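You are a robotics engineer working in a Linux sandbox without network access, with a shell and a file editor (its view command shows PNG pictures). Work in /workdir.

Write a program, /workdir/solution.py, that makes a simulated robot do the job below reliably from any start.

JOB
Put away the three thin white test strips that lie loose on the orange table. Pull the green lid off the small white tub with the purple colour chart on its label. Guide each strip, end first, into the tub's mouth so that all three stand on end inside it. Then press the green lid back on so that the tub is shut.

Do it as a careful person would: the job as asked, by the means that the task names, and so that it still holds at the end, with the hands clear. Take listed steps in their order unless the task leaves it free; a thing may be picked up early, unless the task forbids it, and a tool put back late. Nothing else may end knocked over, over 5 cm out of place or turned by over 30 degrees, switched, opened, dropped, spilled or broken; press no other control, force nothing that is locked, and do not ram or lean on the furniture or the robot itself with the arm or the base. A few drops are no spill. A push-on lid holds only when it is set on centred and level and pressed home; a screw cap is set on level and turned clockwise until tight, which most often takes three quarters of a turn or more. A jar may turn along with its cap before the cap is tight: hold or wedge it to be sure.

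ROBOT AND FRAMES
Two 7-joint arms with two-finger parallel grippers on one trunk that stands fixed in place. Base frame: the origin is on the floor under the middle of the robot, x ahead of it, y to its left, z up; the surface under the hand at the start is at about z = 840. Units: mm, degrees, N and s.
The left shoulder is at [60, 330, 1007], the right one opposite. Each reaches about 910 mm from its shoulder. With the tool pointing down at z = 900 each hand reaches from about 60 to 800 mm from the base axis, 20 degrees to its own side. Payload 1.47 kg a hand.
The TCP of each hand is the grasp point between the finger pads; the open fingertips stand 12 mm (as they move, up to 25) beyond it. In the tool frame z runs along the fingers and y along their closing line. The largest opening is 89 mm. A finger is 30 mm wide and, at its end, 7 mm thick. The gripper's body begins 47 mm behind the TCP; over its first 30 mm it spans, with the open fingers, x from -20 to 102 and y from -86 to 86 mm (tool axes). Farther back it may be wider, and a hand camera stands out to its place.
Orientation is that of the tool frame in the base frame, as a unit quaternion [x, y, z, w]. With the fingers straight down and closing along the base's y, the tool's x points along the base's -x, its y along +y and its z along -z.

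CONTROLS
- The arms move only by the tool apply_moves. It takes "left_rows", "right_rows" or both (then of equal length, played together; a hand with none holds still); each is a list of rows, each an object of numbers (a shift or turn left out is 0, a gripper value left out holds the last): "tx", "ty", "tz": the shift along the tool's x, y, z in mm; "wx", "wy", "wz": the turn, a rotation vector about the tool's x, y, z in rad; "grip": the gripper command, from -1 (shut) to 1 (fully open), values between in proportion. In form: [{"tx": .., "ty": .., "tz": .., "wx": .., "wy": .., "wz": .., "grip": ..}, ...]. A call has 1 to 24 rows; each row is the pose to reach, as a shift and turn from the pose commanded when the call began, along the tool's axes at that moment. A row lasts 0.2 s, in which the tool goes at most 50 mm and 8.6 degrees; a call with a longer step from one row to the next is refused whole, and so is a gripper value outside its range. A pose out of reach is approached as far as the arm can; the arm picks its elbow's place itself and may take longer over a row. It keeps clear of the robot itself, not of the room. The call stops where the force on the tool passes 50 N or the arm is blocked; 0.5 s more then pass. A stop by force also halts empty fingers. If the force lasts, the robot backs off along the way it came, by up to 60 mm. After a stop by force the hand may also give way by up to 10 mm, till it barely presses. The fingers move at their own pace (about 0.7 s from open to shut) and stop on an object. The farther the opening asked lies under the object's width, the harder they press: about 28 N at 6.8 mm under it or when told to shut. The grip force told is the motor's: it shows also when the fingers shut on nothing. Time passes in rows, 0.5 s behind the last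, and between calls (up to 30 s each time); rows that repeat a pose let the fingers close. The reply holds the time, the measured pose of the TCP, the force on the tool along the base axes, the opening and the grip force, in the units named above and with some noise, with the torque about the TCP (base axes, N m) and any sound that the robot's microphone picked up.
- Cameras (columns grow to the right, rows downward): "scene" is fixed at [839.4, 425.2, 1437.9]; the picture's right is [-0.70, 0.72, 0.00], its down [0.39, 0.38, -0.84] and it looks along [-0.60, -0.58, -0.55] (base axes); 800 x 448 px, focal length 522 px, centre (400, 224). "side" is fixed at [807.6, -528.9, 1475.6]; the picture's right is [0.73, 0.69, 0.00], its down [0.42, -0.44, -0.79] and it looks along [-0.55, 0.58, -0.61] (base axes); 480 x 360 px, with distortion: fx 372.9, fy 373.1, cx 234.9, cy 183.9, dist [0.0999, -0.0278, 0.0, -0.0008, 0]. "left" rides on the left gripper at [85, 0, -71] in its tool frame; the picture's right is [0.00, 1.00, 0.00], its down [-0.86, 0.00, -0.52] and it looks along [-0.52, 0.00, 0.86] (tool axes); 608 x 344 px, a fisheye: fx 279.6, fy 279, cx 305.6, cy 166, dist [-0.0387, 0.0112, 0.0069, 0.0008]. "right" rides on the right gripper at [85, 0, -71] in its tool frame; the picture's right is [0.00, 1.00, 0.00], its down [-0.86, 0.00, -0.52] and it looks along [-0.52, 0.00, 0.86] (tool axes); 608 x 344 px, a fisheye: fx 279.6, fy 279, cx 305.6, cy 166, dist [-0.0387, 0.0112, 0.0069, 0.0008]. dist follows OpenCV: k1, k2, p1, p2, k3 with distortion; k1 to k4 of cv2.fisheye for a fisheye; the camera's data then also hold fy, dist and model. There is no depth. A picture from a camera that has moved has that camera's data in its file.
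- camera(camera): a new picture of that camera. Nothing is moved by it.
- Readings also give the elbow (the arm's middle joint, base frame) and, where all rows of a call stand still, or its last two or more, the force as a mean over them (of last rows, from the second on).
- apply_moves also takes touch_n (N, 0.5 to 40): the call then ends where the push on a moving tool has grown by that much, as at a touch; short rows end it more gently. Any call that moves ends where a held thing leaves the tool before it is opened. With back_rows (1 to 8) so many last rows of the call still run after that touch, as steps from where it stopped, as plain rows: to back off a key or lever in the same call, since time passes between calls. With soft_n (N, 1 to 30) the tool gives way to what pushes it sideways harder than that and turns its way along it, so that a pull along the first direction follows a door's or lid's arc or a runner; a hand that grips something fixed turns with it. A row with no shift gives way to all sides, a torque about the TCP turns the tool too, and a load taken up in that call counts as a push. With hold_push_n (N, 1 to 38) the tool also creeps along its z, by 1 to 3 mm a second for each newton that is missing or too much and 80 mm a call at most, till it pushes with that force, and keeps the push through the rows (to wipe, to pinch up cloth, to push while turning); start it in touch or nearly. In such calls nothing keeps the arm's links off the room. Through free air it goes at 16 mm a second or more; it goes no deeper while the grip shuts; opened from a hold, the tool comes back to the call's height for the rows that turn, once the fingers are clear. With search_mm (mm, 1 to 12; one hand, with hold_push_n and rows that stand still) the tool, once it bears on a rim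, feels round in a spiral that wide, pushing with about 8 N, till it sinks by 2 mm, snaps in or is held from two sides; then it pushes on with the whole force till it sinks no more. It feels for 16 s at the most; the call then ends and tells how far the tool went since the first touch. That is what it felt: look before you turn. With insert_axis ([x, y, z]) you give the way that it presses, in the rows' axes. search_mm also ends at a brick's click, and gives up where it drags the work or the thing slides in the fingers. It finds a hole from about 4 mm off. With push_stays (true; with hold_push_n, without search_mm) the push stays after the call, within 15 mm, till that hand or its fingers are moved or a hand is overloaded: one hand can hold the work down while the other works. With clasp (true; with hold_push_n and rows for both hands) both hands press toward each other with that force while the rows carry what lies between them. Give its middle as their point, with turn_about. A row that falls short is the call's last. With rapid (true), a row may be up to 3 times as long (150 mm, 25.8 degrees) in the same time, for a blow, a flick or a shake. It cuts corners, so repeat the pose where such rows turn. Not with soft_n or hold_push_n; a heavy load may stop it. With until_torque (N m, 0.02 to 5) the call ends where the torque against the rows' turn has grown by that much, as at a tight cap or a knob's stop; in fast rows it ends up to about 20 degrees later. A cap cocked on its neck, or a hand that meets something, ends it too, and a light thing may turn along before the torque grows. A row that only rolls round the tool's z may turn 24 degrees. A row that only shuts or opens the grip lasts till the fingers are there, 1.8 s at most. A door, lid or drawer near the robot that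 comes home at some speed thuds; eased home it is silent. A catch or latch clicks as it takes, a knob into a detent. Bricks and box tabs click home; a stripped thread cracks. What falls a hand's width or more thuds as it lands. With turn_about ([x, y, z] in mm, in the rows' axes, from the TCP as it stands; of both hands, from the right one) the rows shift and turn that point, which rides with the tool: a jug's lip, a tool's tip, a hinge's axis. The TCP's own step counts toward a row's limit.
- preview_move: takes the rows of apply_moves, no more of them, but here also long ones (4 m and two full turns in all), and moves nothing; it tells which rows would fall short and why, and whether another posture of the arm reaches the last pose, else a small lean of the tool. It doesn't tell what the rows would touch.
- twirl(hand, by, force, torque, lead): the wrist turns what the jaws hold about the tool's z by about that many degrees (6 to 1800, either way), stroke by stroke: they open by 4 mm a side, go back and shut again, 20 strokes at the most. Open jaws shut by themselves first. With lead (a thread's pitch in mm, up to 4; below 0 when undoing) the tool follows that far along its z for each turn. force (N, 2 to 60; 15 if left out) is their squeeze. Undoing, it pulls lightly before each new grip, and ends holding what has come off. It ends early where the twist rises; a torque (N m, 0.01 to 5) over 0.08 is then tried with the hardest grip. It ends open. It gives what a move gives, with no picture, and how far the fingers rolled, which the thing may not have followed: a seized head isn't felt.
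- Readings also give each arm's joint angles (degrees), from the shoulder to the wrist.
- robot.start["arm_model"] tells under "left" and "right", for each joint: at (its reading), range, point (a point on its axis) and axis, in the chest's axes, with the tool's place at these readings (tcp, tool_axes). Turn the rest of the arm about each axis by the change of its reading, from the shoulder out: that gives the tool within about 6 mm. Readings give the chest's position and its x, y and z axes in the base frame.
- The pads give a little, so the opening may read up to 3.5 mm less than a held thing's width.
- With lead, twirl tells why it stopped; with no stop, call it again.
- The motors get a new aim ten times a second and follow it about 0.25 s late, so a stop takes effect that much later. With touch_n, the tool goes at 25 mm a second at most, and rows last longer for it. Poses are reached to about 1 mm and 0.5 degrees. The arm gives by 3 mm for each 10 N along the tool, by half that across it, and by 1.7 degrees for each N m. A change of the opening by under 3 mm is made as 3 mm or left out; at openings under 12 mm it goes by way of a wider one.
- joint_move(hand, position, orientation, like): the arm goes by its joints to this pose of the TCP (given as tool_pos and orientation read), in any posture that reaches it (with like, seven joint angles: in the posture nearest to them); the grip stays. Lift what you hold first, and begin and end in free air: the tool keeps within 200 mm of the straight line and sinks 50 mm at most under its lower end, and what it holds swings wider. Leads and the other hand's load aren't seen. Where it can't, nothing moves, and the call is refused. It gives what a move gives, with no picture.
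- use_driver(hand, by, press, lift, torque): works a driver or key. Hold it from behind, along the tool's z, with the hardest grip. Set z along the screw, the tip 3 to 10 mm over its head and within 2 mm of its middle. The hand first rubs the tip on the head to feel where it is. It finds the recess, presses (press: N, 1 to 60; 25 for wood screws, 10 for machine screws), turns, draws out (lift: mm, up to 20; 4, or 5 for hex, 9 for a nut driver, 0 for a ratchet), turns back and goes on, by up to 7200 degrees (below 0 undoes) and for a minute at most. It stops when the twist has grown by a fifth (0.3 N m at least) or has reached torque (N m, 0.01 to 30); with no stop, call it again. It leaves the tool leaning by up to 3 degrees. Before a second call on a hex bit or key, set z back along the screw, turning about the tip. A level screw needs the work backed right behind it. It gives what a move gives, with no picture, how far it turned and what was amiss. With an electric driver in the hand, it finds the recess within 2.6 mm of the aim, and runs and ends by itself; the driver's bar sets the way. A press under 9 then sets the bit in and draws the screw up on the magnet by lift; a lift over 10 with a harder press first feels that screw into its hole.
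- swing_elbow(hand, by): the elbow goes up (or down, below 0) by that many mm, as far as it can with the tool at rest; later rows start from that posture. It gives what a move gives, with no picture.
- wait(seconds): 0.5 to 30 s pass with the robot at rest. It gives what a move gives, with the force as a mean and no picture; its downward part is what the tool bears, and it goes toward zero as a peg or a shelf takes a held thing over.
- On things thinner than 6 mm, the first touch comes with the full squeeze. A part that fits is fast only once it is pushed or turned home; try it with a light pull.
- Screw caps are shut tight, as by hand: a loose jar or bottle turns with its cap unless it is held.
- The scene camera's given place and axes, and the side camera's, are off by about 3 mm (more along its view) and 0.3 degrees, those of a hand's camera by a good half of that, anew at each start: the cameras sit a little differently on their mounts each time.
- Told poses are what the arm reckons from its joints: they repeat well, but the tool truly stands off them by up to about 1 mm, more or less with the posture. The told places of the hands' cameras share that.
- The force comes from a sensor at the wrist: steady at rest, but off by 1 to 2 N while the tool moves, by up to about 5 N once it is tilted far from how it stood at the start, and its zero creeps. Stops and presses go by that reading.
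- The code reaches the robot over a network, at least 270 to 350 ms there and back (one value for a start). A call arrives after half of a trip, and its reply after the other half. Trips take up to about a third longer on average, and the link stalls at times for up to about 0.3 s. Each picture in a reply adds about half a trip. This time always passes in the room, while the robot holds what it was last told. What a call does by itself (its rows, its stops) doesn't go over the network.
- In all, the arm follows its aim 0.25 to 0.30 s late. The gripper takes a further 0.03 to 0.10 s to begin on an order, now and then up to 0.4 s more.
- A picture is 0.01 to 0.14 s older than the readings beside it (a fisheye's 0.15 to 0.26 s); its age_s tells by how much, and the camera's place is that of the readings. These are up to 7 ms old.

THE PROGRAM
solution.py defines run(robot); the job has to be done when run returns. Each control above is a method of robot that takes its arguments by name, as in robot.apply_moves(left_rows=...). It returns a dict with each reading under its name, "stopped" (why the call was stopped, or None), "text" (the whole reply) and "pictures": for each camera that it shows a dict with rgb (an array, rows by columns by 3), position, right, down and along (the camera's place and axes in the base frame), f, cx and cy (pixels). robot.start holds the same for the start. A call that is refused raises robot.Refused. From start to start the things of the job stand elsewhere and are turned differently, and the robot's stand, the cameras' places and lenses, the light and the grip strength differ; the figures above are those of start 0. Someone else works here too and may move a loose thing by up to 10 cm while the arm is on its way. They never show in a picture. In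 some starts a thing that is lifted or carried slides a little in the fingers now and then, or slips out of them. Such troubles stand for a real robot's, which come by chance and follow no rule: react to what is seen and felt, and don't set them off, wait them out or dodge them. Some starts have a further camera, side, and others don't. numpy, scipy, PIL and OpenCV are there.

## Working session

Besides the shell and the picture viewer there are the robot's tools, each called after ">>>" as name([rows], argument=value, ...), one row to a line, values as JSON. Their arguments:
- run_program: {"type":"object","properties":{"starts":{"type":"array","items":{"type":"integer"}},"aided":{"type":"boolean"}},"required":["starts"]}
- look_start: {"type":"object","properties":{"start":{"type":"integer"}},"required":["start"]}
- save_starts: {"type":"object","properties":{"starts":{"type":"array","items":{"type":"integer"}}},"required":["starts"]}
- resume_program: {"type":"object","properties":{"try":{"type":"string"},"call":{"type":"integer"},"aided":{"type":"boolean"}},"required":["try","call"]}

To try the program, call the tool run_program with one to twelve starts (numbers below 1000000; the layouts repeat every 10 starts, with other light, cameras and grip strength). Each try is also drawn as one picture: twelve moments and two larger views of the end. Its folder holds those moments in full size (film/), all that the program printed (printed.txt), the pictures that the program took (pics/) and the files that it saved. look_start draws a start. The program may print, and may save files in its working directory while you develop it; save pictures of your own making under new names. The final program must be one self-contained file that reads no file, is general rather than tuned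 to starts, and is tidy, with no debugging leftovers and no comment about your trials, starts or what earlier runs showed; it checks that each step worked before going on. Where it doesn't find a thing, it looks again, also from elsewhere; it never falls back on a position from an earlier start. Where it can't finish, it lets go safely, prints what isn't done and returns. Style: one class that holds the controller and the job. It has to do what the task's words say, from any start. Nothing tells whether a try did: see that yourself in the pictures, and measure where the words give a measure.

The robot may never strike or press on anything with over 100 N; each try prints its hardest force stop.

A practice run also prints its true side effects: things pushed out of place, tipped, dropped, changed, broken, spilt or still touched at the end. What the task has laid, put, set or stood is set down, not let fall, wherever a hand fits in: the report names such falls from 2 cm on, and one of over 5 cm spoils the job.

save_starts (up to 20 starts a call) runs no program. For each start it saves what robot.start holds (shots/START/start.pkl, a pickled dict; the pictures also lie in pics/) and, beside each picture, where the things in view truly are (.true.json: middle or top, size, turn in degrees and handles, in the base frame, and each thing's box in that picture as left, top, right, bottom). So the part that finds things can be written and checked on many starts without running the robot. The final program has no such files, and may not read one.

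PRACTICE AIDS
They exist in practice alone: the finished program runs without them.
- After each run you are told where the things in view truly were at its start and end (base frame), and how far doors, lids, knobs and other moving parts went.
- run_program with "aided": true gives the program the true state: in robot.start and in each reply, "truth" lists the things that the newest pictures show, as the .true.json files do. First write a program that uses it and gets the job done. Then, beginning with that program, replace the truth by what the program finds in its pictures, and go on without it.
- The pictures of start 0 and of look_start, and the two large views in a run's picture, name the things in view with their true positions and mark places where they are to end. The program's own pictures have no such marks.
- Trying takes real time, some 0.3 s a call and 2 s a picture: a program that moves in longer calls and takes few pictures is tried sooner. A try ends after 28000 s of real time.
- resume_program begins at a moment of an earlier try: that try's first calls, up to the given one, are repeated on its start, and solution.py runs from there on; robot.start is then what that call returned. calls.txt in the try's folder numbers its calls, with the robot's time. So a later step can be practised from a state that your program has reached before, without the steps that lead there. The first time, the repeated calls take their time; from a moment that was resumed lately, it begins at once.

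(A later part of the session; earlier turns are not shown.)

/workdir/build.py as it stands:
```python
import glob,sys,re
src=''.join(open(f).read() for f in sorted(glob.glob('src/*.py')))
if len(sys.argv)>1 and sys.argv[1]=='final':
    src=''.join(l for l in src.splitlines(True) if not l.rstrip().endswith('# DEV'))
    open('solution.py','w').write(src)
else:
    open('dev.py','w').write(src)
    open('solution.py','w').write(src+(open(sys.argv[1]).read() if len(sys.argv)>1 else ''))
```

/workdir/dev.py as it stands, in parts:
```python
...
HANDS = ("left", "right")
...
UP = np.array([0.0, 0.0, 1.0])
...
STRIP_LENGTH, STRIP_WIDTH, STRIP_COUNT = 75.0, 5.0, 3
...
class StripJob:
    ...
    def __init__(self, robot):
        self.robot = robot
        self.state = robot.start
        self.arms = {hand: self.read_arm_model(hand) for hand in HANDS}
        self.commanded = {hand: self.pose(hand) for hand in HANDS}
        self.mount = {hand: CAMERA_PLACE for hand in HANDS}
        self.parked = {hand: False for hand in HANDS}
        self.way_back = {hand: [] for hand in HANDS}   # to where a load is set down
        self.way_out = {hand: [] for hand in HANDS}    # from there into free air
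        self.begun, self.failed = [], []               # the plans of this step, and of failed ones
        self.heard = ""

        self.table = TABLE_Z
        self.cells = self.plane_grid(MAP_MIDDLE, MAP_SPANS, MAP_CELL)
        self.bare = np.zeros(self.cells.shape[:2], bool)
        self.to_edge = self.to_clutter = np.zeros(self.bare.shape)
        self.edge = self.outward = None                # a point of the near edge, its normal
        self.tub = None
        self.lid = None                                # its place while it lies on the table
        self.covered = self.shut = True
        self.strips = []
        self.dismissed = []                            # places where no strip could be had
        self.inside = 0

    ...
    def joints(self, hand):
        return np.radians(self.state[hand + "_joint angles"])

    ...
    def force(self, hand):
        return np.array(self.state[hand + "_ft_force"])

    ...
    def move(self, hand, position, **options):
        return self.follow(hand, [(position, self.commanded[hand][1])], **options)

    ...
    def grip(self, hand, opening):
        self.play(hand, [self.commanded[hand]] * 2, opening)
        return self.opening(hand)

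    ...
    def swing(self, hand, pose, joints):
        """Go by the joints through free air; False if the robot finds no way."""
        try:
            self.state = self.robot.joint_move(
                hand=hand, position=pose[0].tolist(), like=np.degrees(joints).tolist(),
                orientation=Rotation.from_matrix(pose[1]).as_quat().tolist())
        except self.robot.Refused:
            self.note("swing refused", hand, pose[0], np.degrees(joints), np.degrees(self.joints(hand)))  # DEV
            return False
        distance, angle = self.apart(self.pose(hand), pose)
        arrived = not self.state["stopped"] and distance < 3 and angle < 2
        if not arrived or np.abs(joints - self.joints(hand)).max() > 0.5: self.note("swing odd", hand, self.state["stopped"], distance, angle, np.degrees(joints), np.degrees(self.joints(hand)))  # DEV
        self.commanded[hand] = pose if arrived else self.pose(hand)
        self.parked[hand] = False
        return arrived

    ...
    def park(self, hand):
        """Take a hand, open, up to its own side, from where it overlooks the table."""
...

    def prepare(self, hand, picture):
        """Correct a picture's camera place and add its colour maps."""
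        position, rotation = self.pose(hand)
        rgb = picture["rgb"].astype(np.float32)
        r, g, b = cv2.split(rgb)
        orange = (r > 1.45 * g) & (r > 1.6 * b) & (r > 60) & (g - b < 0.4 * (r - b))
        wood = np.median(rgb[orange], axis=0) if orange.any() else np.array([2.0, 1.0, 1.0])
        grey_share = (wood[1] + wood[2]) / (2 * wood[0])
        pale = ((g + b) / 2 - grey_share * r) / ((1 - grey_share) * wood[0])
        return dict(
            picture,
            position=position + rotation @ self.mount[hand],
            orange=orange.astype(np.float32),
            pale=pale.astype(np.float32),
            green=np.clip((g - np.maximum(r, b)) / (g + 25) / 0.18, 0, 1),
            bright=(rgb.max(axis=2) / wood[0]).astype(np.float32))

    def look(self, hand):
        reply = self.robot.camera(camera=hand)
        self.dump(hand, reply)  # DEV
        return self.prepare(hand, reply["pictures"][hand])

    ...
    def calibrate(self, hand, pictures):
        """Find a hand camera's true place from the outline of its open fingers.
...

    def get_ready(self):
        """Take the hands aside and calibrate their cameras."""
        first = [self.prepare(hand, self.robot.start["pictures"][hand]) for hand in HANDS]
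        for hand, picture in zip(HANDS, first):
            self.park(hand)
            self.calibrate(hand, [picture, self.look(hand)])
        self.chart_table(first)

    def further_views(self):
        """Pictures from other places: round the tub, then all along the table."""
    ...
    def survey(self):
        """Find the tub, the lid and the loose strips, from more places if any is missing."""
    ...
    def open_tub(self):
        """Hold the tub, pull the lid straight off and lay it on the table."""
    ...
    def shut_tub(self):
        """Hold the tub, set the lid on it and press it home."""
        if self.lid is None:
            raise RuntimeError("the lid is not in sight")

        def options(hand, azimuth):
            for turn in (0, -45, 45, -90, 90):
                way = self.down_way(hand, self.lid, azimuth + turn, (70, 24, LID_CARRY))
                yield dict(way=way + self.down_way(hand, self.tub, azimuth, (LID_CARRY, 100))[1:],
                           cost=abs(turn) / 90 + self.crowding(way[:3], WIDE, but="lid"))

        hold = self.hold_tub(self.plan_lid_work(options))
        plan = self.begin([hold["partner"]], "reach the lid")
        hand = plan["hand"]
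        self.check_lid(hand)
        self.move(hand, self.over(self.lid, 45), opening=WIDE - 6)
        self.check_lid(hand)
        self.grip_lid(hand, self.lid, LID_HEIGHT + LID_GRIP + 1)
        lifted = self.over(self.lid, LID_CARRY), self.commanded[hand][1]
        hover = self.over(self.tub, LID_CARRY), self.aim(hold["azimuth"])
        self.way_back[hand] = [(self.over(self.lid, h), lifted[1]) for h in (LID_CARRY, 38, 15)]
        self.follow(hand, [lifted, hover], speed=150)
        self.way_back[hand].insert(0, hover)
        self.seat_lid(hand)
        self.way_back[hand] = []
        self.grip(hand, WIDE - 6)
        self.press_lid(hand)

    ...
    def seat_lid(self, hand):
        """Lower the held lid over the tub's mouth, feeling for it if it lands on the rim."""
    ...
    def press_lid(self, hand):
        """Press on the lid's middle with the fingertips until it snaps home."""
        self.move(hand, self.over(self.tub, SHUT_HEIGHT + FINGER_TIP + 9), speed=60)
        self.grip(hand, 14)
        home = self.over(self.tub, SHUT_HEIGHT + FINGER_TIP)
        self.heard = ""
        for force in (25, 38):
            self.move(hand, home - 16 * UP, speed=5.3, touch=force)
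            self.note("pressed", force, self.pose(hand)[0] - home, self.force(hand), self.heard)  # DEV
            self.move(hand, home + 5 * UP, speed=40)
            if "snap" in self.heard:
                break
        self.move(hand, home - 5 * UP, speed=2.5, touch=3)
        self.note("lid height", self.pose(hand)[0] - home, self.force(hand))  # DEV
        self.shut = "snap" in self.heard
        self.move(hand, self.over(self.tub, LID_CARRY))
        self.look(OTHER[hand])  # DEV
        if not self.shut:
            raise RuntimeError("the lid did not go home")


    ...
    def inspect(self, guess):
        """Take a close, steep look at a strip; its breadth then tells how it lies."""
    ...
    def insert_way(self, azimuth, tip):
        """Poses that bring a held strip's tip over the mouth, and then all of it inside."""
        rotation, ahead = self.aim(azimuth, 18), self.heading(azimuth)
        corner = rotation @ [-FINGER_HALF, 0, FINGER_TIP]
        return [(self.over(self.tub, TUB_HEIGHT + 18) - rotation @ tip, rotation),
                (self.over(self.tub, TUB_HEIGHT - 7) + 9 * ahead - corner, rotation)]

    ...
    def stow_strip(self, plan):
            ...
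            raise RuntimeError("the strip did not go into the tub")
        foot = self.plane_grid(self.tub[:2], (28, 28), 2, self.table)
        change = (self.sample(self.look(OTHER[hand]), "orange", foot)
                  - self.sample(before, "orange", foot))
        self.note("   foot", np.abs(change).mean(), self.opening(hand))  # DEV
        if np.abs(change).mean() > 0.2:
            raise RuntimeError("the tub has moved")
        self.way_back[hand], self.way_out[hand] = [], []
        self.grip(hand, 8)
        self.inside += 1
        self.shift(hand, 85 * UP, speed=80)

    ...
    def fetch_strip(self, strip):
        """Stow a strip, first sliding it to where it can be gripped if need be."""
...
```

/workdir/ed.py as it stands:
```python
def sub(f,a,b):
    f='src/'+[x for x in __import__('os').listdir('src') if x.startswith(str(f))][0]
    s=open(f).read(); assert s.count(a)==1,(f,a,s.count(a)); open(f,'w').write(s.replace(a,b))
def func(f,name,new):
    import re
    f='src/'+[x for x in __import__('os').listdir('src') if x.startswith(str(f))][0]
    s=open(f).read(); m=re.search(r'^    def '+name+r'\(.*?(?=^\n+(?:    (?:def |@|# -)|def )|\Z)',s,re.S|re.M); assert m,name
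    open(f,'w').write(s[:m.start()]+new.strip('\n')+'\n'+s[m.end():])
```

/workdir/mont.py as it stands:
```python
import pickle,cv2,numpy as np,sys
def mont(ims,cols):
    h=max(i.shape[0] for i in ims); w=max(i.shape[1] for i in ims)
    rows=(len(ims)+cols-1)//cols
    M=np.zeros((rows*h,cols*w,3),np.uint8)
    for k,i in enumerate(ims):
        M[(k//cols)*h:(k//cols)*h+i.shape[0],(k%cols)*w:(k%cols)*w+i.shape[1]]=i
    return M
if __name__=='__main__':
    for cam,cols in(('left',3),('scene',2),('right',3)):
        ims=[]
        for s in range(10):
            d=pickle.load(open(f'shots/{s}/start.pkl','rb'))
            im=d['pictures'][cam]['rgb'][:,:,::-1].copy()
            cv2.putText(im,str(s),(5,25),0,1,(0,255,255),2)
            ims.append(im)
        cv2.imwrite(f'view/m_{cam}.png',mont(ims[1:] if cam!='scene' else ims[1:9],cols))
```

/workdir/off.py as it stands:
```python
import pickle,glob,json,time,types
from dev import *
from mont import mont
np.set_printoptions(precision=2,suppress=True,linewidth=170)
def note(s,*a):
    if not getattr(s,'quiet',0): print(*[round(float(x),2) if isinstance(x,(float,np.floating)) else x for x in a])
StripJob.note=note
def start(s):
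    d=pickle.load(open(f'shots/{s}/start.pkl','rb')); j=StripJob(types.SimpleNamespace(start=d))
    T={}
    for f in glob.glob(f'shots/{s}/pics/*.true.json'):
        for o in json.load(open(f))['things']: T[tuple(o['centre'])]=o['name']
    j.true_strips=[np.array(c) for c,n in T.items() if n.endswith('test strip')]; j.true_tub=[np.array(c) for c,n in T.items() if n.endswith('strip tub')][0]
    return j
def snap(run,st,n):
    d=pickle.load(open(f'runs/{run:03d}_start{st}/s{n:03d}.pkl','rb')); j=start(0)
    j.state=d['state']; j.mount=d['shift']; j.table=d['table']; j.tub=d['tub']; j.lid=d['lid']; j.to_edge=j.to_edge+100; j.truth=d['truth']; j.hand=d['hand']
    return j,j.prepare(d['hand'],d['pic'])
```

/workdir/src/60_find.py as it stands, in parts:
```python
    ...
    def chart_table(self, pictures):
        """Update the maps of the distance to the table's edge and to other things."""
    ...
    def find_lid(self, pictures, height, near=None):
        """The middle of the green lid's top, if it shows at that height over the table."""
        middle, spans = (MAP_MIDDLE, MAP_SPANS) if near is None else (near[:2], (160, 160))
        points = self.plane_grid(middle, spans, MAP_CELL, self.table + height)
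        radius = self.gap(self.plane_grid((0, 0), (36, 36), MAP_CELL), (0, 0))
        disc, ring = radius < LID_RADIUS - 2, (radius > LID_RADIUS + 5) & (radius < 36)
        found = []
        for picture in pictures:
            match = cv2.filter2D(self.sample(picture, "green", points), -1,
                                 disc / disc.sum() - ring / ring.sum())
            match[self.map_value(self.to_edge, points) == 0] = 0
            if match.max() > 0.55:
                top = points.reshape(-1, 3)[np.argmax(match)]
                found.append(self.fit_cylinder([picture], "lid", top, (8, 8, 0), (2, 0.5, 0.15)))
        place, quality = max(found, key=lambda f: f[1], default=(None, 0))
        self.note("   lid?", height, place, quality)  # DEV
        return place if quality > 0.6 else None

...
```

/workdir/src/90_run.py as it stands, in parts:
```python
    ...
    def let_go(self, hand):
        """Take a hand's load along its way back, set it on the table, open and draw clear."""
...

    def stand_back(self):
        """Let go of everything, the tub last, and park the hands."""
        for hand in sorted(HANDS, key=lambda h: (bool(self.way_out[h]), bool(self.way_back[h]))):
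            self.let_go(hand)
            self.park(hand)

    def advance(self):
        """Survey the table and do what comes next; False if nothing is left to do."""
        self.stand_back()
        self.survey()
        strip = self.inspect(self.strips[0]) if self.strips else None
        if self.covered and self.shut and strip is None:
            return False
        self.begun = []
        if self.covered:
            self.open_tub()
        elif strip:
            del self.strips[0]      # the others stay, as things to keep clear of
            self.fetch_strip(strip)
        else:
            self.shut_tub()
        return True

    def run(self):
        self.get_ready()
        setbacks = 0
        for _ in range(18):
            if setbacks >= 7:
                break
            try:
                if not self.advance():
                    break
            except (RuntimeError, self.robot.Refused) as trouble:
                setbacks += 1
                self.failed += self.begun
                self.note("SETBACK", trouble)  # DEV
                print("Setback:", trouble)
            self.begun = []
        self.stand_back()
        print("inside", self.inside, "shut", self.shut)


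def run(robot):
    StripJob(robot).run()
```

>>> run_program(starts=[1,2,4,5,6,7,8,9], aided=true)

```text
start 1: the program ran to its end; ended at 493 s after 238 calls; force stops 0; side effects: none; picture: runs/024_start1/film.png
truly, at the start (base frame, mm): chlorine strip tub middle [377.0, 143.0, 884.0], turned 14.0 degrees; chlorine test strip middle [464.0, 173.0, 842.0], turned -10.0 degrees; chlorine test strip middle [484.0, -67.0, 842.0], turned 170.0 degrees; chlorine test strip middle [504.0, -177.0, 842.0], turned -10.0 degrees; chlorine strip tub lid middle [377.0, 143.0, 924.0], turned 14.0 degrees; lab beaker middle [660.0, -160.0, 887.0], turned -90.0 degrees; sample cell middle [662.0, -18.0, 872.0], turned -90.0 degrees; sample cell middle [650.0, 20.0, 872.0], turned -90.0 degrees; sample cell middle [674.0, -56.0, 872.0], turned -90.0 degrees
truly, at the end (base frame, mm): chlorine strip tub middle [376.0, 142.0, 884.0], turned 15.0 degrees; chlorine test strip middle [368.0, 147.0, 881.0], turned 60.0 degrees; chlorine test strip middle [378.0, 146.0, 879.0], turned 30.0 degrees; chlorine test strip middle [375.0, 141.0, 879.0], turned 129.0 degrees; chlorine strip tub lid middle [376.0, 142.0, 924.0], turned 17.0 degrees; biofilm spray trigger middle [660.0, -473.0, 1065.0], turned to -0.0 degrees (shut 0.0, open 20.0); biofilm spray middle [660.0, -510.0, 975.0], turned -90.0 degrees
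truly, parts that move: biofilm spray trigger turns from 0 (shut) to 20 (open) degrees: -0 at the start, -0 to -0 on the way, -0 at the end; power key slides from 0 (shut) to 2 (open) mm: -0 at the start, -0 to -0 on the way, -0 at the end; zero key slides from 0 (shut) to 2 (open) mm: -0 at the start, -0 to -0 on the way, -0 at the end; read key slides from 0 (shut) to 2 (open) mm: -0 at the start, -0 to -0 on the way, -0 at the end; meter hood turns from 0 (shut) to 105 (open) degrees: -0 at the start, -0 to -0 on the way, -0 at the end
Setback: something slipped from the left hand
Setback: something slipped from the left hand
Setback: no strip lies where one was seen
Setback: something slipped from the right hand
inside 3 shut True

start 2: the program ran to its end; ended at 577 s after 258 calls; force stops 0; side effects: none; picture: runs/024_start2/film.png
truly, at the start (base frame, mm): chlorine strip tub middle [562.0, 255.0, 884.0], turned 66.0 degrees; chlorine test strip middle [464.0, 223.0, 842.0], turned -10.0 degrees; chlorine test strip middle [484.0, -17.0, 842.0], turned 170.0 degrees; chlorine test strip middle [504.0, -127.0, 842.0], turned -10.0 degrees; chlorine strip tub lid middle [562.0, 255.0, 924.0], turned 66.0 degrees; scrubbing brush middle [650.0, 383.0, 882.0], turned -86.0 degrees; grout brush middle [664.0, 198.0, 848.0], turned -90.0 degrees; lab beaker middle [660.0, -110.0, 887.0], turned -90.0 degrees; sample cell middle [650.0, 70.0, 872.0], turned -90.0 degrees; sample cell middle [662.0, 32.0, 872.0], turned -90.0 degrees; sample cell middle [674.0, -6.0, 872.0], turned -90.0 degrees
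truly, at the end (base frame, mm): chlorine strip tub middle [562.0, 262.0, 884.0], turned 70.0 degrees; chlorine test strip middle [561.0, 255.0, 879.0], turned 51.0 degrees; chlorine test strip middle [562.0, 260.0, 879.0], turned -6.0 degrees; biofilm spray trigger middle [660.0, -423.0, 1065.0], turned to -0.0 degrees (shut 0.0, open 20.0); chlorine strip tub lid middle [562.0, 262.0, 924.0], turned 66.0 degrees; biofilm spray middle [660.0, -460.0, 975.0], turned -90.0 degrees
truly, parts that move: biofilm spray trigger turns from 0 (shut) to 20 (open) degrees: -0 at the start, -0 to -0 on the way, -0 at the end; power key slides from 0 (shut) to 2 (open) mm: -0 at the start, -0 to -0 on the way, -0 at the end; zero key slides from 0 (shut) to 2 (open) mm: -0 at the start, -0 to -0 on the way, -0 at the end; read key slides from 0 (shut) to 2 (open) mm: -0 at the start, -0 to -0 on the way, -0 at the end; meter hood turns from 0 (shut) to 105 (open) degrees: -0 at the start, -0 to -0 on the way, -0 at the end
Setback: something slipped from the left hand
Setback: no strip lies where one was seen
Setback: something slipped from the right hand
inside 3 shut True

start 4: the program ran to its end; ended at 355 s after 164 calls; force stops 0; side effects: none; picture: runs/024_start4/film.png
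truly, at the start (base frame, mm): chlorine strip tub middle [457.0, 150.0, 884.0], turned 166.0 degrees; chlorine test strip middle [464.0, 223.0, 842.0], turned -10.0 degrees; chlorine test strip middle [484.0, -17.0, 842.0], turned 170.0 degrees; chlorine test strip middle [504.0, -127.0, 842.0], turned -10.0 degrees; chlorine strip tub lid middle [457.0, 150.0, 924.0], turned 166.0 degrees; lab beaker middle [660.0, -110.0, 887.0], turned -90.0 degrees; sample cell middle [674.0, -6.0, 872.0], turned -90.0 degrees; sample cell middle [662.0, 32.0, 872.0], turned -90.0 degrees; sample cell middle [650.0, 70.0, 872.0], turned -90.0 degrees
truly, at the end (base frame, mm): chlorine strip tub middle [458.0, 154.0, 884.0], turned 166.0 degrees; chlorine test strip middle [460.0, 156.0, 878.0], turned 65.0 degrees; chlorine test strip middle [455.0, 158.0, 880.0], turned 172.0 degrees; chlorine test strip middle [457.0, 154.0, 878.0], turned -61.0 degrees; biofilm spray trigger middle [660.0, -423.0, 1065.0], turned to -0.0 degrees (shut 0.0, open 20.0); chlorine strip tub lid middle [458.0, 154.0, 924.0], turned 166.0 degrees; biofilm spray middle [660.0, -460.0, 975.0], turned -90.0 degrees
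truly, parts that move: biofilm spray trigger turns from 0 (shut) to 20 (open) degrees: -0 at the start, -0 to -0 on the way, -0 at the end; power key slides from 0 (shut) to 2 (open) mm: -0 at the start, -0 to -0 on the way, -0 at the end; zero key slides from 0 (shut) to 2 (open) mm: -0 at the start, -0 to -0 on the way, -0 at the end; read key slides from 0 (shut) to 2 (open) mm: -0 at the start, -0 to -0 on the way, -0 at the end; meter hood turns from 0 (shut) to 105 (open) degrees: -0 at the start, -0 to -0 on the way, -0 at the end
inside 3 shut True

start 5: the program ran to its end; ended at 418 s after 191 calls; force stops 0; side effects: none; picture: runs/024_start5/film.png
truly, at the start (base frame, mm): chlorine strip tub middle [360.0, 186.0, 884.0], turned -45.0 degrees; chlorine test strip middle [464.0, 123.0, 842.0], turned -10.0 degrees; chlorine test strip middle [484.0, -117.0, 842.0], turned 170.0 degrees; chlorine test strip middle [504.0, -227.0, 842.0], turned -10.0 degrees; chlorine strip tub lid middle [360.0, 186.0, 924.0], turned -45.0 degrees; sample cell middle [650.0, -30.0, 872.0], turned -90.0 degrees; sample cell middle [662.0, -68.0, 872.0], turned -90.0 degrees; lab beaker middle [660.0, -210.0, 887.0], turned -90.0 degrees; sample cell middle [674.0, -106.0, 872.0], turned -90.0 degrees; scrubbing brush middle [650.0, 283.0, 882.0], turned -86.0 degrees
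truly, at the end (base frame, mm): chlorine strip tub middle [361.0, 186.0, 884.0], turned -45.0 degrees; chlorine test strip middle [358.0, 185.0, 878.0], turned -18.0 degrees; chlorine test strip middle [362.0, 185.0, 880.0], turned 149.0 degrees; chlorine test strip middle [360.0, 189.0, 878.0], turned 90.0 degrees; chlorine strip tub lid middle [361.0, 186.0, 924.0], turned -45.0 degrees; biofilm spray trigger middle [660.0, -523.0, 1065.0], turned to -0.0 degrees (shut 0.0, open 20.0)
truly, parts that move: biofilm spray trigger turns from 0 (shut) to 20 (open) degrees: -0 at the start, -0 to -0 on the way, -0 at the end; power key slides from 0 (shut) to 2 (open) mm: -0 at the start, -0 to -0 on the way, -0 at the end; zero key slides from 0 (shut) to 2 (open) mm: -0 at the start, -0 to -0 on the way, -0 at the end; read key slides from 0 (shut) to 2 (open) mm: -0 at the start, -0 to -0 on the way, -0 at the end; meter hood turns from 0 (shut) to 105 (open) degrees: -0 at the start, -0 to -0 on the way, -0 at the end
Setback: found no way to get a view
inside 3 shut True

start 6: the program ran to its end; ended at 364 s after 163 calls; force stops 0; side effects: none; picture: runs/024_start6/film.png
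truly, at the start (base frame, mm): chlorine strip tub middle [386.0, 123.0, 884.0], turned -117.0 degrees; chlorine test strip middle [464.0, 223.0, 842.0], turned -10.0 degrees; chlorine test strip middle [484.0, -17.0, 842.0], turned 170.0 degrees; chlorine test strip middle [504.0, -127.0, 842.0], turned -10.0 degrees; chlorine strip tub lid middle [386.0, 123.0, 924.0], turned -117.0 degrees; lab beaker middle [660.0, -110.0, 887.0], turned -90.0 degrees; sample cell middle [674.0, -6.0, 872.0], turned -90.0 degrees; sample cell middle [662.0, 32.0, 872.0], turned -90.0 degrees; sample cell middle [650.0, 70.0, 872.0], turned -90.0 degrees
truly, at the end (base frame, mm): chlorine strip tub middle [387.0, 123.0, 884.0], turned -117.0 degrees; chlorine test strip middle [393.0, 125.0, 880.0], turned -90.0 degrees; biofilm spray trigger middle [660.0, -423.0, 1065.0], turned to -0.0 degrees (shut 0.0, open 20.0); chlorine strip tub lid middle [387.0, 123.0, 924.0], turned -116.0 degrees; biofilm spray middle [660.0, -460.0, 975.0], turned -90.0 degrees
truly, parts that move: biofilm spray trigger turns from 0 (shut) to 20 (open) degrees: -0 at the start, -0 to -0 on the way, -0 at the end; power key slides from 0 (shut) to 2 (open) mm: -0 at the start, -0 to -0 on the way, -0 at the end; zero key slides from 0 (shut) to 2 (open) mm: -0 at the start, -0 to -0 on the way, -0 at the end; read key slides from 0 (shut) to 2 (open) mm: -0 at the start, -0 to -0 on the way, -0 at the end; meter hood turns from 0 (shut) to 105 (open) degrees: -0 at the start, -0 to -0 on the way, -0 at the end
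inside 3 shut True

start 7: the program ran to its end; ended at 403 s after 184 calls; force stops 0; side effects: none; picture: runs/024_start7/film.png
truly, at the start (base frame, mm): chlorine strip tub middle [568.0, 258.0, 884.0], turned -9.0 degrees; chlorine test strip middle [464.0, 173.0, 842.0], turned -10.0 degrees; chlorine test strip middle [484.0, -67.0, 842.0], turned 170.0 degrees; chlorine test strip middle [504.0, -177.0, 842.0], turned -10.0 degrees; chlorine strip tub lid middle [568.0, 258.0, 924.0], turned -9.0 degrees
truly, at the end (base frame, mm): chlorine strip tub middle [569.0, 258.0, 884.0], turned -10.0 degrees; chlorine test strip middle [570.0, 256.0, 878.0], turned -51.0 degrees; chlorine test strip middle [569.0, 260.0, 878.0], turned 65.0 degrees; chlorine test strip middle [571.0, 258.0, 878.0], turned 8.0 degrees; biofilm spray trigger middle [660.0, -473.0, 1065.0], turned to -0.0 degrees (shut 0.0, open 20.0); chlorine strip tub lid middle [569.0, 258.0, 924.0], turned -53.0 degrees; biofilm spray middle [660.0, -510.0, 975.0], turned -90.0 degrees
truly, parts that move: biofilm spray trigger turns from 0 (shut) to 20 (open) degrees: -0 at the start, -0 to -0 on the way, -0 at the end; power key slides from 0 (shut) to 2 (open) mm: -0 at the start, -0 to -0 on the way, -0 at the end; zero key slides from 0 (shut) to 2 (open) mm: -0 at the start, -0 to -0 on the way, -0 at the end; read key slides from 0 (shut) to 2 (open) mm: -0 at the start, -0 to -0 on the way, -0 at the end; meter hood turns from 0 (shut) to 105 (open) degrees: -0 at the start, -0 to -0 on the way, -0 at the end
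Setback: something slipped from the left hand
inside 3 shut True

start 8: the program ran to its end; ended at 482 s after 231 calls; force stops 0; side effects: none; picture: runs/024_start8/film.png
truly, at the start (base frame, mm): chlorine strip tub middle [613.0, 315.0, 884.0], turned 126.0 degrees; chlorine test strip middle [514.0, 223.0, 842.0], turned -10.0 degrees; chlorine test strip middle [534.0, -17.0, 842.0], turned 170.0 degrees; chlorine test strip middle [554.0, -127.0, 842.0], turned -10.0 degrees; lab beaker middle [710.0, -110.0, 887.0], turned -90.0 degrees; sample cell middle [700.0, 70.0, 872.0], turned -90.0 degrees; sample cell middle [712.0, 32.0, 872.0], turned -90.0 degrees
truly, at the end (base frame, mm): chlorine strip tub middle [612.0, 315.0, 884.0], turned 129.0 degrees; chlorine test strip middle [620.0, 316.0, 880.0], turned -65.0 degrees; chlorine test strip middle [613.0, 316.0, 880.0], turned 23.0 degrees; chlorine test strip middle [608.0, 317.0, 878.0], turned -31.0 degrees; chlorine strip tub lid middle [612.0, 315.0, 924.0], turned 133.0 degrees; biofilm spray trigger middle [710.0, -423.0, 1065.0], turned to -0.0 degrees (shut 0.0, open 20.0)
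truly, parts that move: biofilm spray trigger turns from 0 (shut) to 20 (open) degrees: -0 at the start, -0 to -0 on the way, -0 at the end; power key slides from 0 (shut) to 2 (open) mm: -0 at the start, -0 to -0 on the way, -0 at the end; zero key slides from 0 (shut) to 2 (open) mm: -0 at the start, -0 to -0 on the way, -0 at the end; read key slides from 0 (shut) to 2 (open) mm: -0 at the start, -0 to -0 on the way, -0 at the end; meter hood turns from 0 (shut) to 105 (open) degrees: -0 at the start, -0 to -0 on the way, -0 at the end
Setback: something slipped from the right hand
Setback: something slipped from the right hand
Setback: something slipped from the right hand
Setback: no strip lies where one was seen
inside 3 shut True

start 9: the program ran to its end; ended at 354 s after 164 calls; force stops 0; side effects: none; picture: runs/024_start9/film.png
truly, at the start (base frame, mm): chlorine strip tub middle [495.0, 91.0, 884.0], turned 80.0 degrees; chlorine test strip middle [414.0, 173.0, 842.0], turned -10.0 degrees; chlorine test strip middle [434.0, -67.0, 842.0], turned 170.0 degrees; chlorine test strip middle [454.0, -177.0, 842.0], turned -10.0 degrees; chlorine strip tub lid middle [495.0, 91.0, 924.0], turned 80.0 degrees; scrubbing brush middle [600.0, 333.0, 882.0], turned -86.0 degrees; lab beaker middle [610.0, -160.0, 887.0], turned -90.0 degrees; grout brush middle [614.0, 148.0, 848.0], turned -90.0 degrees; sample cell middle [612.0, -18.0, 872.0], turned -90.0 degrees; sample cell middle [600.0, 20.0, 872.0], turned -90.0 degrees; sample cell middle [624.0, -56.0, 872.0], turned -90.0 degrees
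truly, at the end (base frame, mm): chlorine strip tub middle [496.0, 91.0, 884.0], turned 80.0 degrees; chlorine test strip middle [498.0, 91.0, 878.0], turned 6.0 degrees; chlorine test strip middle [493.0, 84.0, 881.0], turned -3.0 degrees; chlorine test strip middle [495.0, 83.0, 881.0], turned -4.0 degrees; biofilm spray trigger middle [610.0, -473.0, 1065.0], turned to -0.0 degrees (shut 0.0, open 20.0); biofilm spray middle [610.0, -510.0, 975.0], turned -90.0 degrees; scrubbing brush middle [600.0, 333.0, 882.0], turned -86.0 degrees; chlorine strip tub lid middle [496.0, 91.0, 924.0], turned 42.0 degrees; zero key middle [610.0, -360.0, 878.0], slid to -0.0 (shut 0.0, open 2.0); read key middle [610.0, -388.0, 878.0], slid to -0.0 (shut 0.0, open 2.0); power key middle [610.0, -332.0, 878.0], slid to -0.0 (shut 0.0, open 2.0)
truly, parts that move: biofilm spray trigger turns from 0 (shut) to 20 (open) degrees: -0 at the start, -0 to -0 on the way, -0 at the end; zero key slides from 0 (shut) to 2 (open) mm: -0 at the start, -0 to -0 on the way, -0 at the end; read key slides from 0 (shut) to 2 (open) mm: -0 at the start, -0 to -0 on the way, -0 at the end; power key slides from 0 (shut) to 2 (open) mm: -0 at the start, -0 to -0 on the way, -0 at the end; meter hood turns from 0 (shut) to 105 (open) degrees: -0 at the start, -0 to -0 on the way, -0 at the end
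inside 3 shut True
```

```bash
cd /workdir && cat > sb <<'E'
#!/bin/bash
# sb RUN: context of setbacks
for d in runs/$(printf %03d $1)_start*; do if grep -q SETBACK $d/log.txt; then echo "== $d"; grep -vE "begin park|pic [0-9]+ (left|right)$|lid\?|mouth\?|   strip \[" $d/log.txt | sed -e "s/the commanded pose is now the measured one//; s/'stopped': 'stopped in//" | grep -B${2:-2} -A1 SETBACK | grep -v '^--' | cut -c1-170; fi; done
E
chmod +x sb; ./sb 24
```

```text
== runs/024_start1
106 table at [470.6 213.3 864.8]
110    reply left { row 4 (left hand): the held thing left the tool; '} [469.2 214.4 953.1] [0.1, -0.1, -0.3]
110 SETBACK something slipped from the left hand
117   pic 14 left ['strip', [466, 174, 842], 90]
143 table at [472.6 214.  864.9]
147    reply left { row 4 (left hand): the held thing left the tool; '} [471.9 215.6 961.6] [0.1, 0.0, -0.1]
147 SETBACK something slipped from the left hand
153   pic 18 left ['strip', [469, 177, 842], 90]
232 begin take a strip right 3.1 {'azimuth': 150} [  25.   45.   11.   78.   53.   98. -127.]
235   pic 27 right ['strip', [481, -123, 842], 90]
235 SETBACK no strip lies where one was seen
243 survey [376.95 142.75 928.  ] False [449.2  307.35 853.  ] 2 1
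333 table at [ 496.5 -217.9  865.2]
338    reply right { row 4 (right hand): the held thing left the tool; '} [ 495.7 -217.9  953.2] [-0.2, -0.1, -0.1]
338 SETBACK something slipped from the right hand
345   pic 38 left ['strip', [503, -178, 842], 90]
== runs/024_start2
108 table at [456.8 182.8 864. ]
112    reply left { row 5 (left hand): the held thing left the tool; '} [457.9 182.6 983. ] [-0.2, 0.2, 0.2]
112 SETBACK something slipped from the left hand
122   pic 14 left ['strip', [463, 224, 842], 90]
143 begin take a strip left 3.42 {'azimuth': -60} [  16.    7.  -33.  135.   91.   71. -139.]
146   pic 17 left ['strip', [513, 220, 840], 80]
146 SETBACK no strip lies where one was seen
155 survey [562.85 255.1  928.  ] False [500.35 424.   853.  ] 3 0
423 table at [ 498.2 -167.1  865.5]
428    reply right { row 5 (right hand): the held thing left the tool; '} [ 496.7 -168.1  983. ] [-0.2, 0.5, 0.1]
428 SETBACK something slipped from the right hand
434   pic 43 left ['strip', [505, -126, 842], 90]
== runs/024_start5
187 swing refused left [ 432.8   311.86 1060.  ] [ -23.53   16.32    0.     98.63   41.63  122.74 -140.15] [-26.8 -34.9   0.  110.5  20.6 102.5  98.1]
187 swing refused left [ 387.1   340.67 1060.  ] [ -37.85    5.45   -0.    119.55   49.68  119.9  -140.65] [-26.8 -34.9   0.  110.5  20.6 102.5  98.1]
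187 SETBACK found no way to get a view
196 set down right [ 495.6 -268.6  866.5]
== runs/024_start7
245 table at [ 477.8 -107.5  865.3]
251    reply left { row 11 (left hand): the held thing left the tool; ', 'heard': 'thud'} [ 519.8   51.8 1018.3] [0.7, 0.1, 0.6]
251 SETBACK something slipped from the left hand
260   pic 26 left ['strip', [510, 32, 842], 90]
== runs/024_start8
168 table at [ 546.7 -168.   865.5]
173    reply right { row 5 (right hand): the held thing left the tool; '} [ 545.  -169.4  996. ] [-0.1, 0.1, -0.4]
173 SETBACK something slipped from the right hand
180   pic 20 left ['strip', [554, -126, 842], 90]
207 table at [540.3  22.1 865.7]
212    reply right { row 5 (right hand): the held thing left the tool; '} [ 540.5   24.3 1003.4] [0.0, 0.3, -0.5]
212 SETBACK something slipped from the right hand
220   pic 24 left ['strip', [536, -15, 842], 90]
313 table at [559.4 -86.2 865.5]
317    reply right { row 4 (right hand): the held thing left the tool; '} [557.8 -85.5 974.2] [-0.2, 0.4, -1.4]
317 SETBACK something slipped from the right hand
326   pic 34 left ['strip', [554, -124, 842], 90]
393 survey [613.35 313.3  928.  ] False [549.85 482.65 853.  ] 1 3
399 begin get a view right 0.08 {'bearing': -27, 'elevation': 73} [ 57.  10.  -0. 101.  -9.  68.  87.]
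400 SETBACK no strip lies where one was seen
406 survey [613.5 313.3 928. ] False [550.   482.65 853.  ] 0 3
```

```bash
cd /workdir && for k in "lid held" "lowered" "searched" "pressed" "lid height" "swing "; do echo "== $k"; grep -h "$k" runs/024_start*/log.txt | sed "s/^[0-9]* *$k//" | cut -c1-110; done; grep -h "held?" runs/024_start*/log.txt | awk '{printf "%s,%s,%s,%s  ", $3,$4,$5,$6}'; echo; grep -h " foot" runs/024_start*/log.txt | awk '{printf "%s,%s ", $3,$4}'
```

```text
== lid held
 [ 0.35 -1.5  -9.35] 0.73
 [ -1.7   -1.35 -13.5 ] 0.88
 [  1.  -3. -13.] 0.78
 [  0.2   -0.35 -12.65] 0.67
 [  0.65  -1.8  -13.85] 0.83
 [ -2.    -1.85 -13.5 ] 0.81
 [ -1.   -0.8 -13.5] 0.84
 [ -2.85  -0.85 -13.35] 0.92
== lowered
 [  0.3    0.25 -10.75] [ 0.1 -0.4  0.3]
 [ 0.05 -0.55 -2.  ] [-0.1  0.   0.5]
 [ 0.05 -0.05 -1.1 ] [-0.2  0.   1. ]
 [-0.    0.3  -9.95] [0.5 0.4 0.8]
 [  0.05  -0.3  -10.95] [0.1 0.2 0.8]
 [ 0.15  0.65 -2.  ] [0.2 0.2 1.3]
 [-0.45 -0.2  -1.3 ] [-0.2 -0.1  0.6]
 [ 0.35 -0.05 -1.75] [0.1 0.4 0.8]
== searched
 [  0.55   1.15 -10.9 ] [-0.1 -0.3  1.1]
 [-0.15  2.45 -8.6 ] [ 0.3 -0.3  0.7]
 [ -0.45  -1.75 -11.  ] [0.4 1.1 1.6]
 [ -1.65  -1.4  -10.4 ] [-0.6  1.1  1.2]
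 [ -1.75   0.95 -10.55] [-0.4 -0.1  1.4]
== pressed
 25 [ 1.05 -0.95  0.6 ] [0.  0.2 2.7]  
 38 [ 2.25 -1.35 -1.  ] [-7.6  5.  29.6]    snap
 25 [ 1.35 -1.1  -1.9 ] [-7.1  0.6 21.1]  snap
 25 [ 1.35 -0.65 -0.1 ] [ 0.2 -0.9  2.3]  snap
 25 [ 1.6  -0.05  0.1 ] [-0.7  0.8  5.3]  snap
 25 [ 0.7 -0.5  0. ] [ 0.3 -0.1  2. ]  snap
 25 [ 2.75 -0.3   0.3 ] [-0.2 -1.   1.9]  snap
 25 [ 1.55 -0.2  -0.9 ] [-7.4  0.  21.6]  snap
 25 [ 0.6 -0.5  0.1] [-0.8  0.   2.1]  snap
== lid height
 [-0.05 -0.25 -0.4 ] [ 0.3 -0.6  0.6]
 [-0.05 -0.4  -1.5 ] [-0.3  0.1  0.7]
 [-0.15  0.25  0.1 ] [ 0.  -0.2  1.4]
 [ 0.2  -0.15  0.2 ] [0.4 0.4 1.6]
 [-0.2 -0.1  0.1] [0.1 0.2 1.1]
 [1.95 0.5  0.3 ] [0.6 0.2 1.3]
 [ 0.15 -0.6   0.2 ] [-0.2 -0.4  0.8]
 [ 0.3 -0.1  0.2] [-0.3  0.5  0.9]
== swing 
refused left [ 334.31  329.23 1060.  ] [ -47.69  -22.58   -0.    142.58   51.9   109.05 -133.52] [-26.8 -34.9 
refused left [ 385.09  329.23 1060.  ] [ -34.94   -1.52   -0.    121.49   46.67  113.84 -137.9 ] [-26.8 -34.9 
refused left [ 332.3   340.67 1060.  ] [ -51.78  -15.     -0.    142.01   54.01  114.8  -139.01] [-26.8 -34.9 
refused left [ 382.3   313.41 1060.  ] [ -30.57   -8.93    0.    124.11   43.56  107.28 -133.95] [-26.8 -34.9 
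refused left [ 432.8   311.86 1060.  ] [ -23.53   16.32    0.     98.63   41.63  122.74 -140.15] [-26.8 -34.9 
refused left [ 387.1   340.67 1060.  ] [ -37.85    5.45   -0.    119.55   49.68  119.9  -140.65] [-26.8 -34.9 
0.8,0.8,0.27,63.5  1.7,9.1,0.1,42.5  -1.9,-1.9,0.31,56.0  -0.3,-0.7,0.75,64.0  -1.2,1.1,0.71,62.0  -0.4,1.5,0.74,65.0  -0.4,0.0,0.61,64.5  -0.4,0.0,0.54,55.5  0.1,2.7,0.66,61.0  0.3,0.7,0.95,60.5  -0.4,1.1,0.82,58.0  -0.4,1.1,0.78,59.0  -0.4,0.0,0.78,61.5  -0.1,1.8,0.77,63.5  -0.1,2.2,0.75,65.0  0.1,2.3,0.56,55.5  -0.9,-0.1,0.62,65.5  0.4,1.5,0.6,64.0  -7.1,1.5,0.72,52.0  0.5,1.2,0.79,63.5  1.1,1.5,0.78,64.0  -0.7,2.3,0.6,65.0  0.5,1.2,0.17,63.0  -0.3,0.8,0.64,63.0  
0.01,0.3 0.01,0.3 0.01,0.3 0.02,0.3 0.01,0.3 0.01,0.3 0.02,0.3 0.01,0.3 0.01,0.3 0.01,0.4 0.01,0.4 0.02,0.4 0.01,0.4 0.01,0.4 0.03,0.4 0.01,0.3 0.01,0.3 0.01,0.3 0.01,0.4 0.02,0.4 0.02,0.4 0.01,0.3 0.02,0.3 0.01,0.3 
```

```bash
cd /workdir && grep -i -m2 "refus" runs/024_start5/calls.txt | cut -c1-400; sed -n '84,90p' runs/024_start5/calls.txt | cut -c1-200; grep -E "begin (take|get)|SETBACK" runs/024_start5/log.txt | sed -n '5,11p' | cut -c1-140; for s in 2 4; do grep -E "p tub|holding|foot|lid held|begin hold" runs/024_start$s/log.txt | cut -c1-75; done
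```

```text
84 196.3 s apply_moves
85 197.7 s apply_moves
86 199.8 s apply_moves
87 201.6 s joint_move
88 203.4 s apply_moves
89 203.7 s camera
90 204.2 s camera
159 begin get a view left 0.07 {'bearing': 170, 'elevation': 73} [ 66.  21.  -2. 101. -51.  43.  89.]
170 begin take a strip right 3.28 {'azimuth': 0} [ 43.  32.  46. 111. -97.  89. 132.]
187 SETBACK found no way to get a view
210 begin get a view left 0.07 {'bearing': 169, 'elevation': 73} [ 66.  21.  -2. 101. -51.  43.  88.]
224 begin take a strip right 4.59 {'azimuth': 150} [  28.   47.   14.   74.   54.   94. -124.]
246 begin get a view left 1.89 {'bearing': 100, 'elevation': 45} [ -48.  -18.    1.  147.   51.  103. -140.]
282 begin get a view left 0.06 {'bearing': 171, 'elevation': 73} [  44.   38.    0.   59.    5.   90. -145.]
6   pic 0 left ['p tub', [562, 255, 884], 0] ['strip', [464, 223, 842], 90]
31 begin hold the tub right 6.55 {'azimuth': 30} [  55.   42.    1.   94. -
39 holding [563.15 255.45 931.  ] 41.7 [-1.2 -2.4  0.8]
314    foot 0.02 0.3
332   pic 33 left ['p tub', [562, 259, 884], 0] ['strip', [564, 261, 880], 
379    foot 0.01 0.3
483    foot 0.01 0.3
500   pic 49 left ['p tub', [562, 261, 884], 0] ['strip', [564, 258, 878], 
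509 begin hold the tub right 5.09 {'azimuth': 30} [  54.   43.    1.   92. 
518 holding [562.65 262.1  928.  ] 41.2 [-1.4 -1.9  1. ]
521   pic 54 left ['p tub', [562, 262, 884], 0] ['strip', [560, 255, 879], 
530 lid held [ -1.7   -1.35 -13.5 ] 0.88
6   pic 0 left ['p tub', [457, 150, 884], 0] ['strip', [464, 223, 842], 90]
30 begin hold the tub right 4.01 {'azimuth': 15} [  69.   25.   -3.  122. -
39 holding [455.55 150.7  931.  ] 41.5 [-0.6  0.1 -0.2]
42   pic 8 left ['p tub', [457, 151, 884], 0] ['b lid', [457, 151, 924], 0]
125    foot 0.02 0.3
188    foot 0.01 0.3
207   pic 22 left ['p tub', [459, 153, 884], 0] ['strip', [460, 155, 878], 
253    foot 0.01 0.3
280 begin hold the tub right 3.47 {'azimuth': 105} [  26.   34.    4.  108.
289 holding [457.45 151.65 928.  ] 41.5 [ 0.1  0.2 -0.1]
291   pic 33 left ['p tub', [458, 153, 884], 0] ['strip', [460, 155, 878], 
302 lid held [  1.  -3. -13.] 0.78
354   pic 38 left ['p tub', [458, 154, 884], 0] ['strip', [460, 156, 878], 
```

```bash
cd /workdir && grep -h "set down" runs/024_start*/log.txt | awk '{print $NF, $(NF-1)}' | tr -d '[]' | awk '{printf "%s ", ($1>800?$1:$2)}'; python3 - <<'E'
from ed import *
sub(40,'''        except self.robot.Refused:
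            self.note("swing refused", hand, pose[0], np.degrees(joints), np.degrees(self.joints(hand)))  # DEV
''','''        except self.robot.Refused:
            self.note("swing refused", hand, pose[0], __import__("sys").exc_info()[1])  # DEV
''')
sub(80,"TUB_HEIGHT - 7) + 9 * ahead","TUB_HEIGHT - 5.5) + 9 * ahead")
sub(80,"self.grip(hand, 8)","self.grip(hand, 4.5)")
sub(70,'''        self.heard = ""
        for force''','''        for force''')
sub(70,'''        self.seat_lid(hand)
''','''        self.heard = ""
        self.seat_lid(hand)
''')
sub(70,'''        self.move(hand, home - 5 * UP, speed=2.5, touch=3)
        self.note("lid height", self.pose(hand)[0] - home, self.force(hand))  # DEV
        self.shut = "snap" in self.heard
''','''        touched = self.move(hand, home - 5 * UP, speed=2.5, touch=3)
        self.note("lid height", self.pose(hand)[0] - home, self.force(hand))  # DEV
        self.shut = "snap" in self.heard and touched and self.pose(hand)[0][2] < home[2] + 3
''')
func(90,'stand_back','''
    def stand_back(self):
        """Let go of everything, the tub last, and park the hands."""
        first, last = sorted(HANDS, key=lambda h: (bool(self.way_out[h]), bool(self.way_back[h])))
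        try:
            self.let_go(first)
            self.park(first)
        except self.troubles as trouble:
            print(f"Moving the {last} hand first: {trouble}.")
        for hand in (last, first):
            self.let_go(hand)
            self.park(hand)
''')
func(90,'advance','''
    def advance(self):
        """Survey the table and do what comes next; False if nothing is left to do."""
        self.stand_back()
        if self.edge is None:
            self.get_ready()
        self.survey()
        self.begun = []
        strip = self.inspect(self.strips[0]) if self.strips else None
        if self.covered and self.shut and strip is None:
            return False
        self.begun = []
        if self.covered:
            self.open_tub()
        elif strip:
            del self.strips[0]      # the others stay, as things to keep clear of
            self.fetch_strip(strip)
        else:
            self.shut_tub()
        return True
''')
func(90,'run','''
    def run(self):
        """Work step by step; after a setback, take stock of the table and carry on."""
        for _ in range(MOST_STEPS):
            try:
                if not self.advance():
                    break
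            except self.troubles as trouble:
                self.failed += self.begun
                self.note("SETBACK", trouble)  # DEV
                print(f"Setback: {trouble}.")
        try:
            self.stand_back()
        except self.troubles as trouble:
            print(f"Not done: the hands are not clear, as {trouble}.")
        self.report()

    def report(self):
        missing = max(STRIP_COUNT - self.inside, len(self.strips))
        if missing:
            print(f"Not done: {missing} of the strips may not be in the tub.")
        if not (self.shut and self.covered):
            print("Not done: the lid is not pressed home.")
        elif not missing:
            print("Done: the strips stand in the tub and it is shut.")
''')
func(70,'get_ready','''
    def get_ready(self):
        """Calibrate the parked hands' cameras and begin the map of the table."""
        for hand in HANDS:
            first = self.prepare(hand, self.robot.start)
            self.calibrate(hand, [first, self.look(hand)])
        self.chart_table([self.prepare(hand, self.robot.start) for hand in HANDS])
''')
sub(10,'''        self.state = robot.start
''','''        self.state = robot.start
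        self.troubles = RuntimeError, robot.Refused
''')
sub('00','MAP_MIDDLE, MAP','MOST_STEPS = 26\n\nMAP_MIDDLE, MAP')
sub(50,'''    def prepare(self, hand, picture):
        """Correct a picture's camera place and add its colour maps."""
        position, rotation = self.pose(hand)
''','''    def prepare(self, hand, picture, state=None):
        """Correct a picture's camera place and add its colour maps."""
        position, rotation = self.pose(hand, state)
''')
func(70,'get_ready','''
    def get_ready(self):
        """Calibrate the parked hands' cameras and begin the map of the table."""
        start, pictures = self.robot.start, []
        for hand in HANDS:
            pictures += [self.prepare(hand, start["pictures"][hand], start), self.look(hand)]
            self.calibrate(hand, pictures[-2:])
        self.chart_table(pictures)
''')
func(40,'pose','''
    def pose(self, hand, state=None):
        state = state or self.state
        return (np.array(state[hand + "_tool_pos"], float),
                Rotation.from_quat(state[hand + "_orientation"]).as_matrix())
''')
E
sed -i 's/types.SimpleNamespace(start=d)/types.SimpleNamespace(start=d,Refused=KeyError)/' off.py; python3 build.py; python3 -c "import dev"; tail -25 src/90_run.py
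```

```text
863.7 894.2 894. 864.7 893.9 893.9 863.8 894.1 893.4 864. 894.1 866.5 894.4 864.2 893.5 894.6 864.4 893.9 894.6 864. 893.4 894.9 863.3 893.5 894.4             try:
                if not self.advance():
                    break
            except self.troubles as trouble:
                self.failed += self.begun
                self.note("SETBACK", trouble)  # DEV
                print(f"Setback: {trouble}.")
        try:
            self.stand_back()
        except self.troubles as trouble:
            print(f"Not done: the hands are not clear, as {trouble}.")
        self.report()

    def report(self):
        missing = max(STRIP_COUNT - self.inside, len(self.strips))
        if missing:
            print(f"Not done: {missing} of the strips may not be in the tub.")
        if not (self.shut and self.covered):
            print("Not done: the lid is not pressed home.")
        elif not missing:
            print("Done: the strips stand in the tub and it is shut.")


def run(robot):
    StripJob(robot).run()
```

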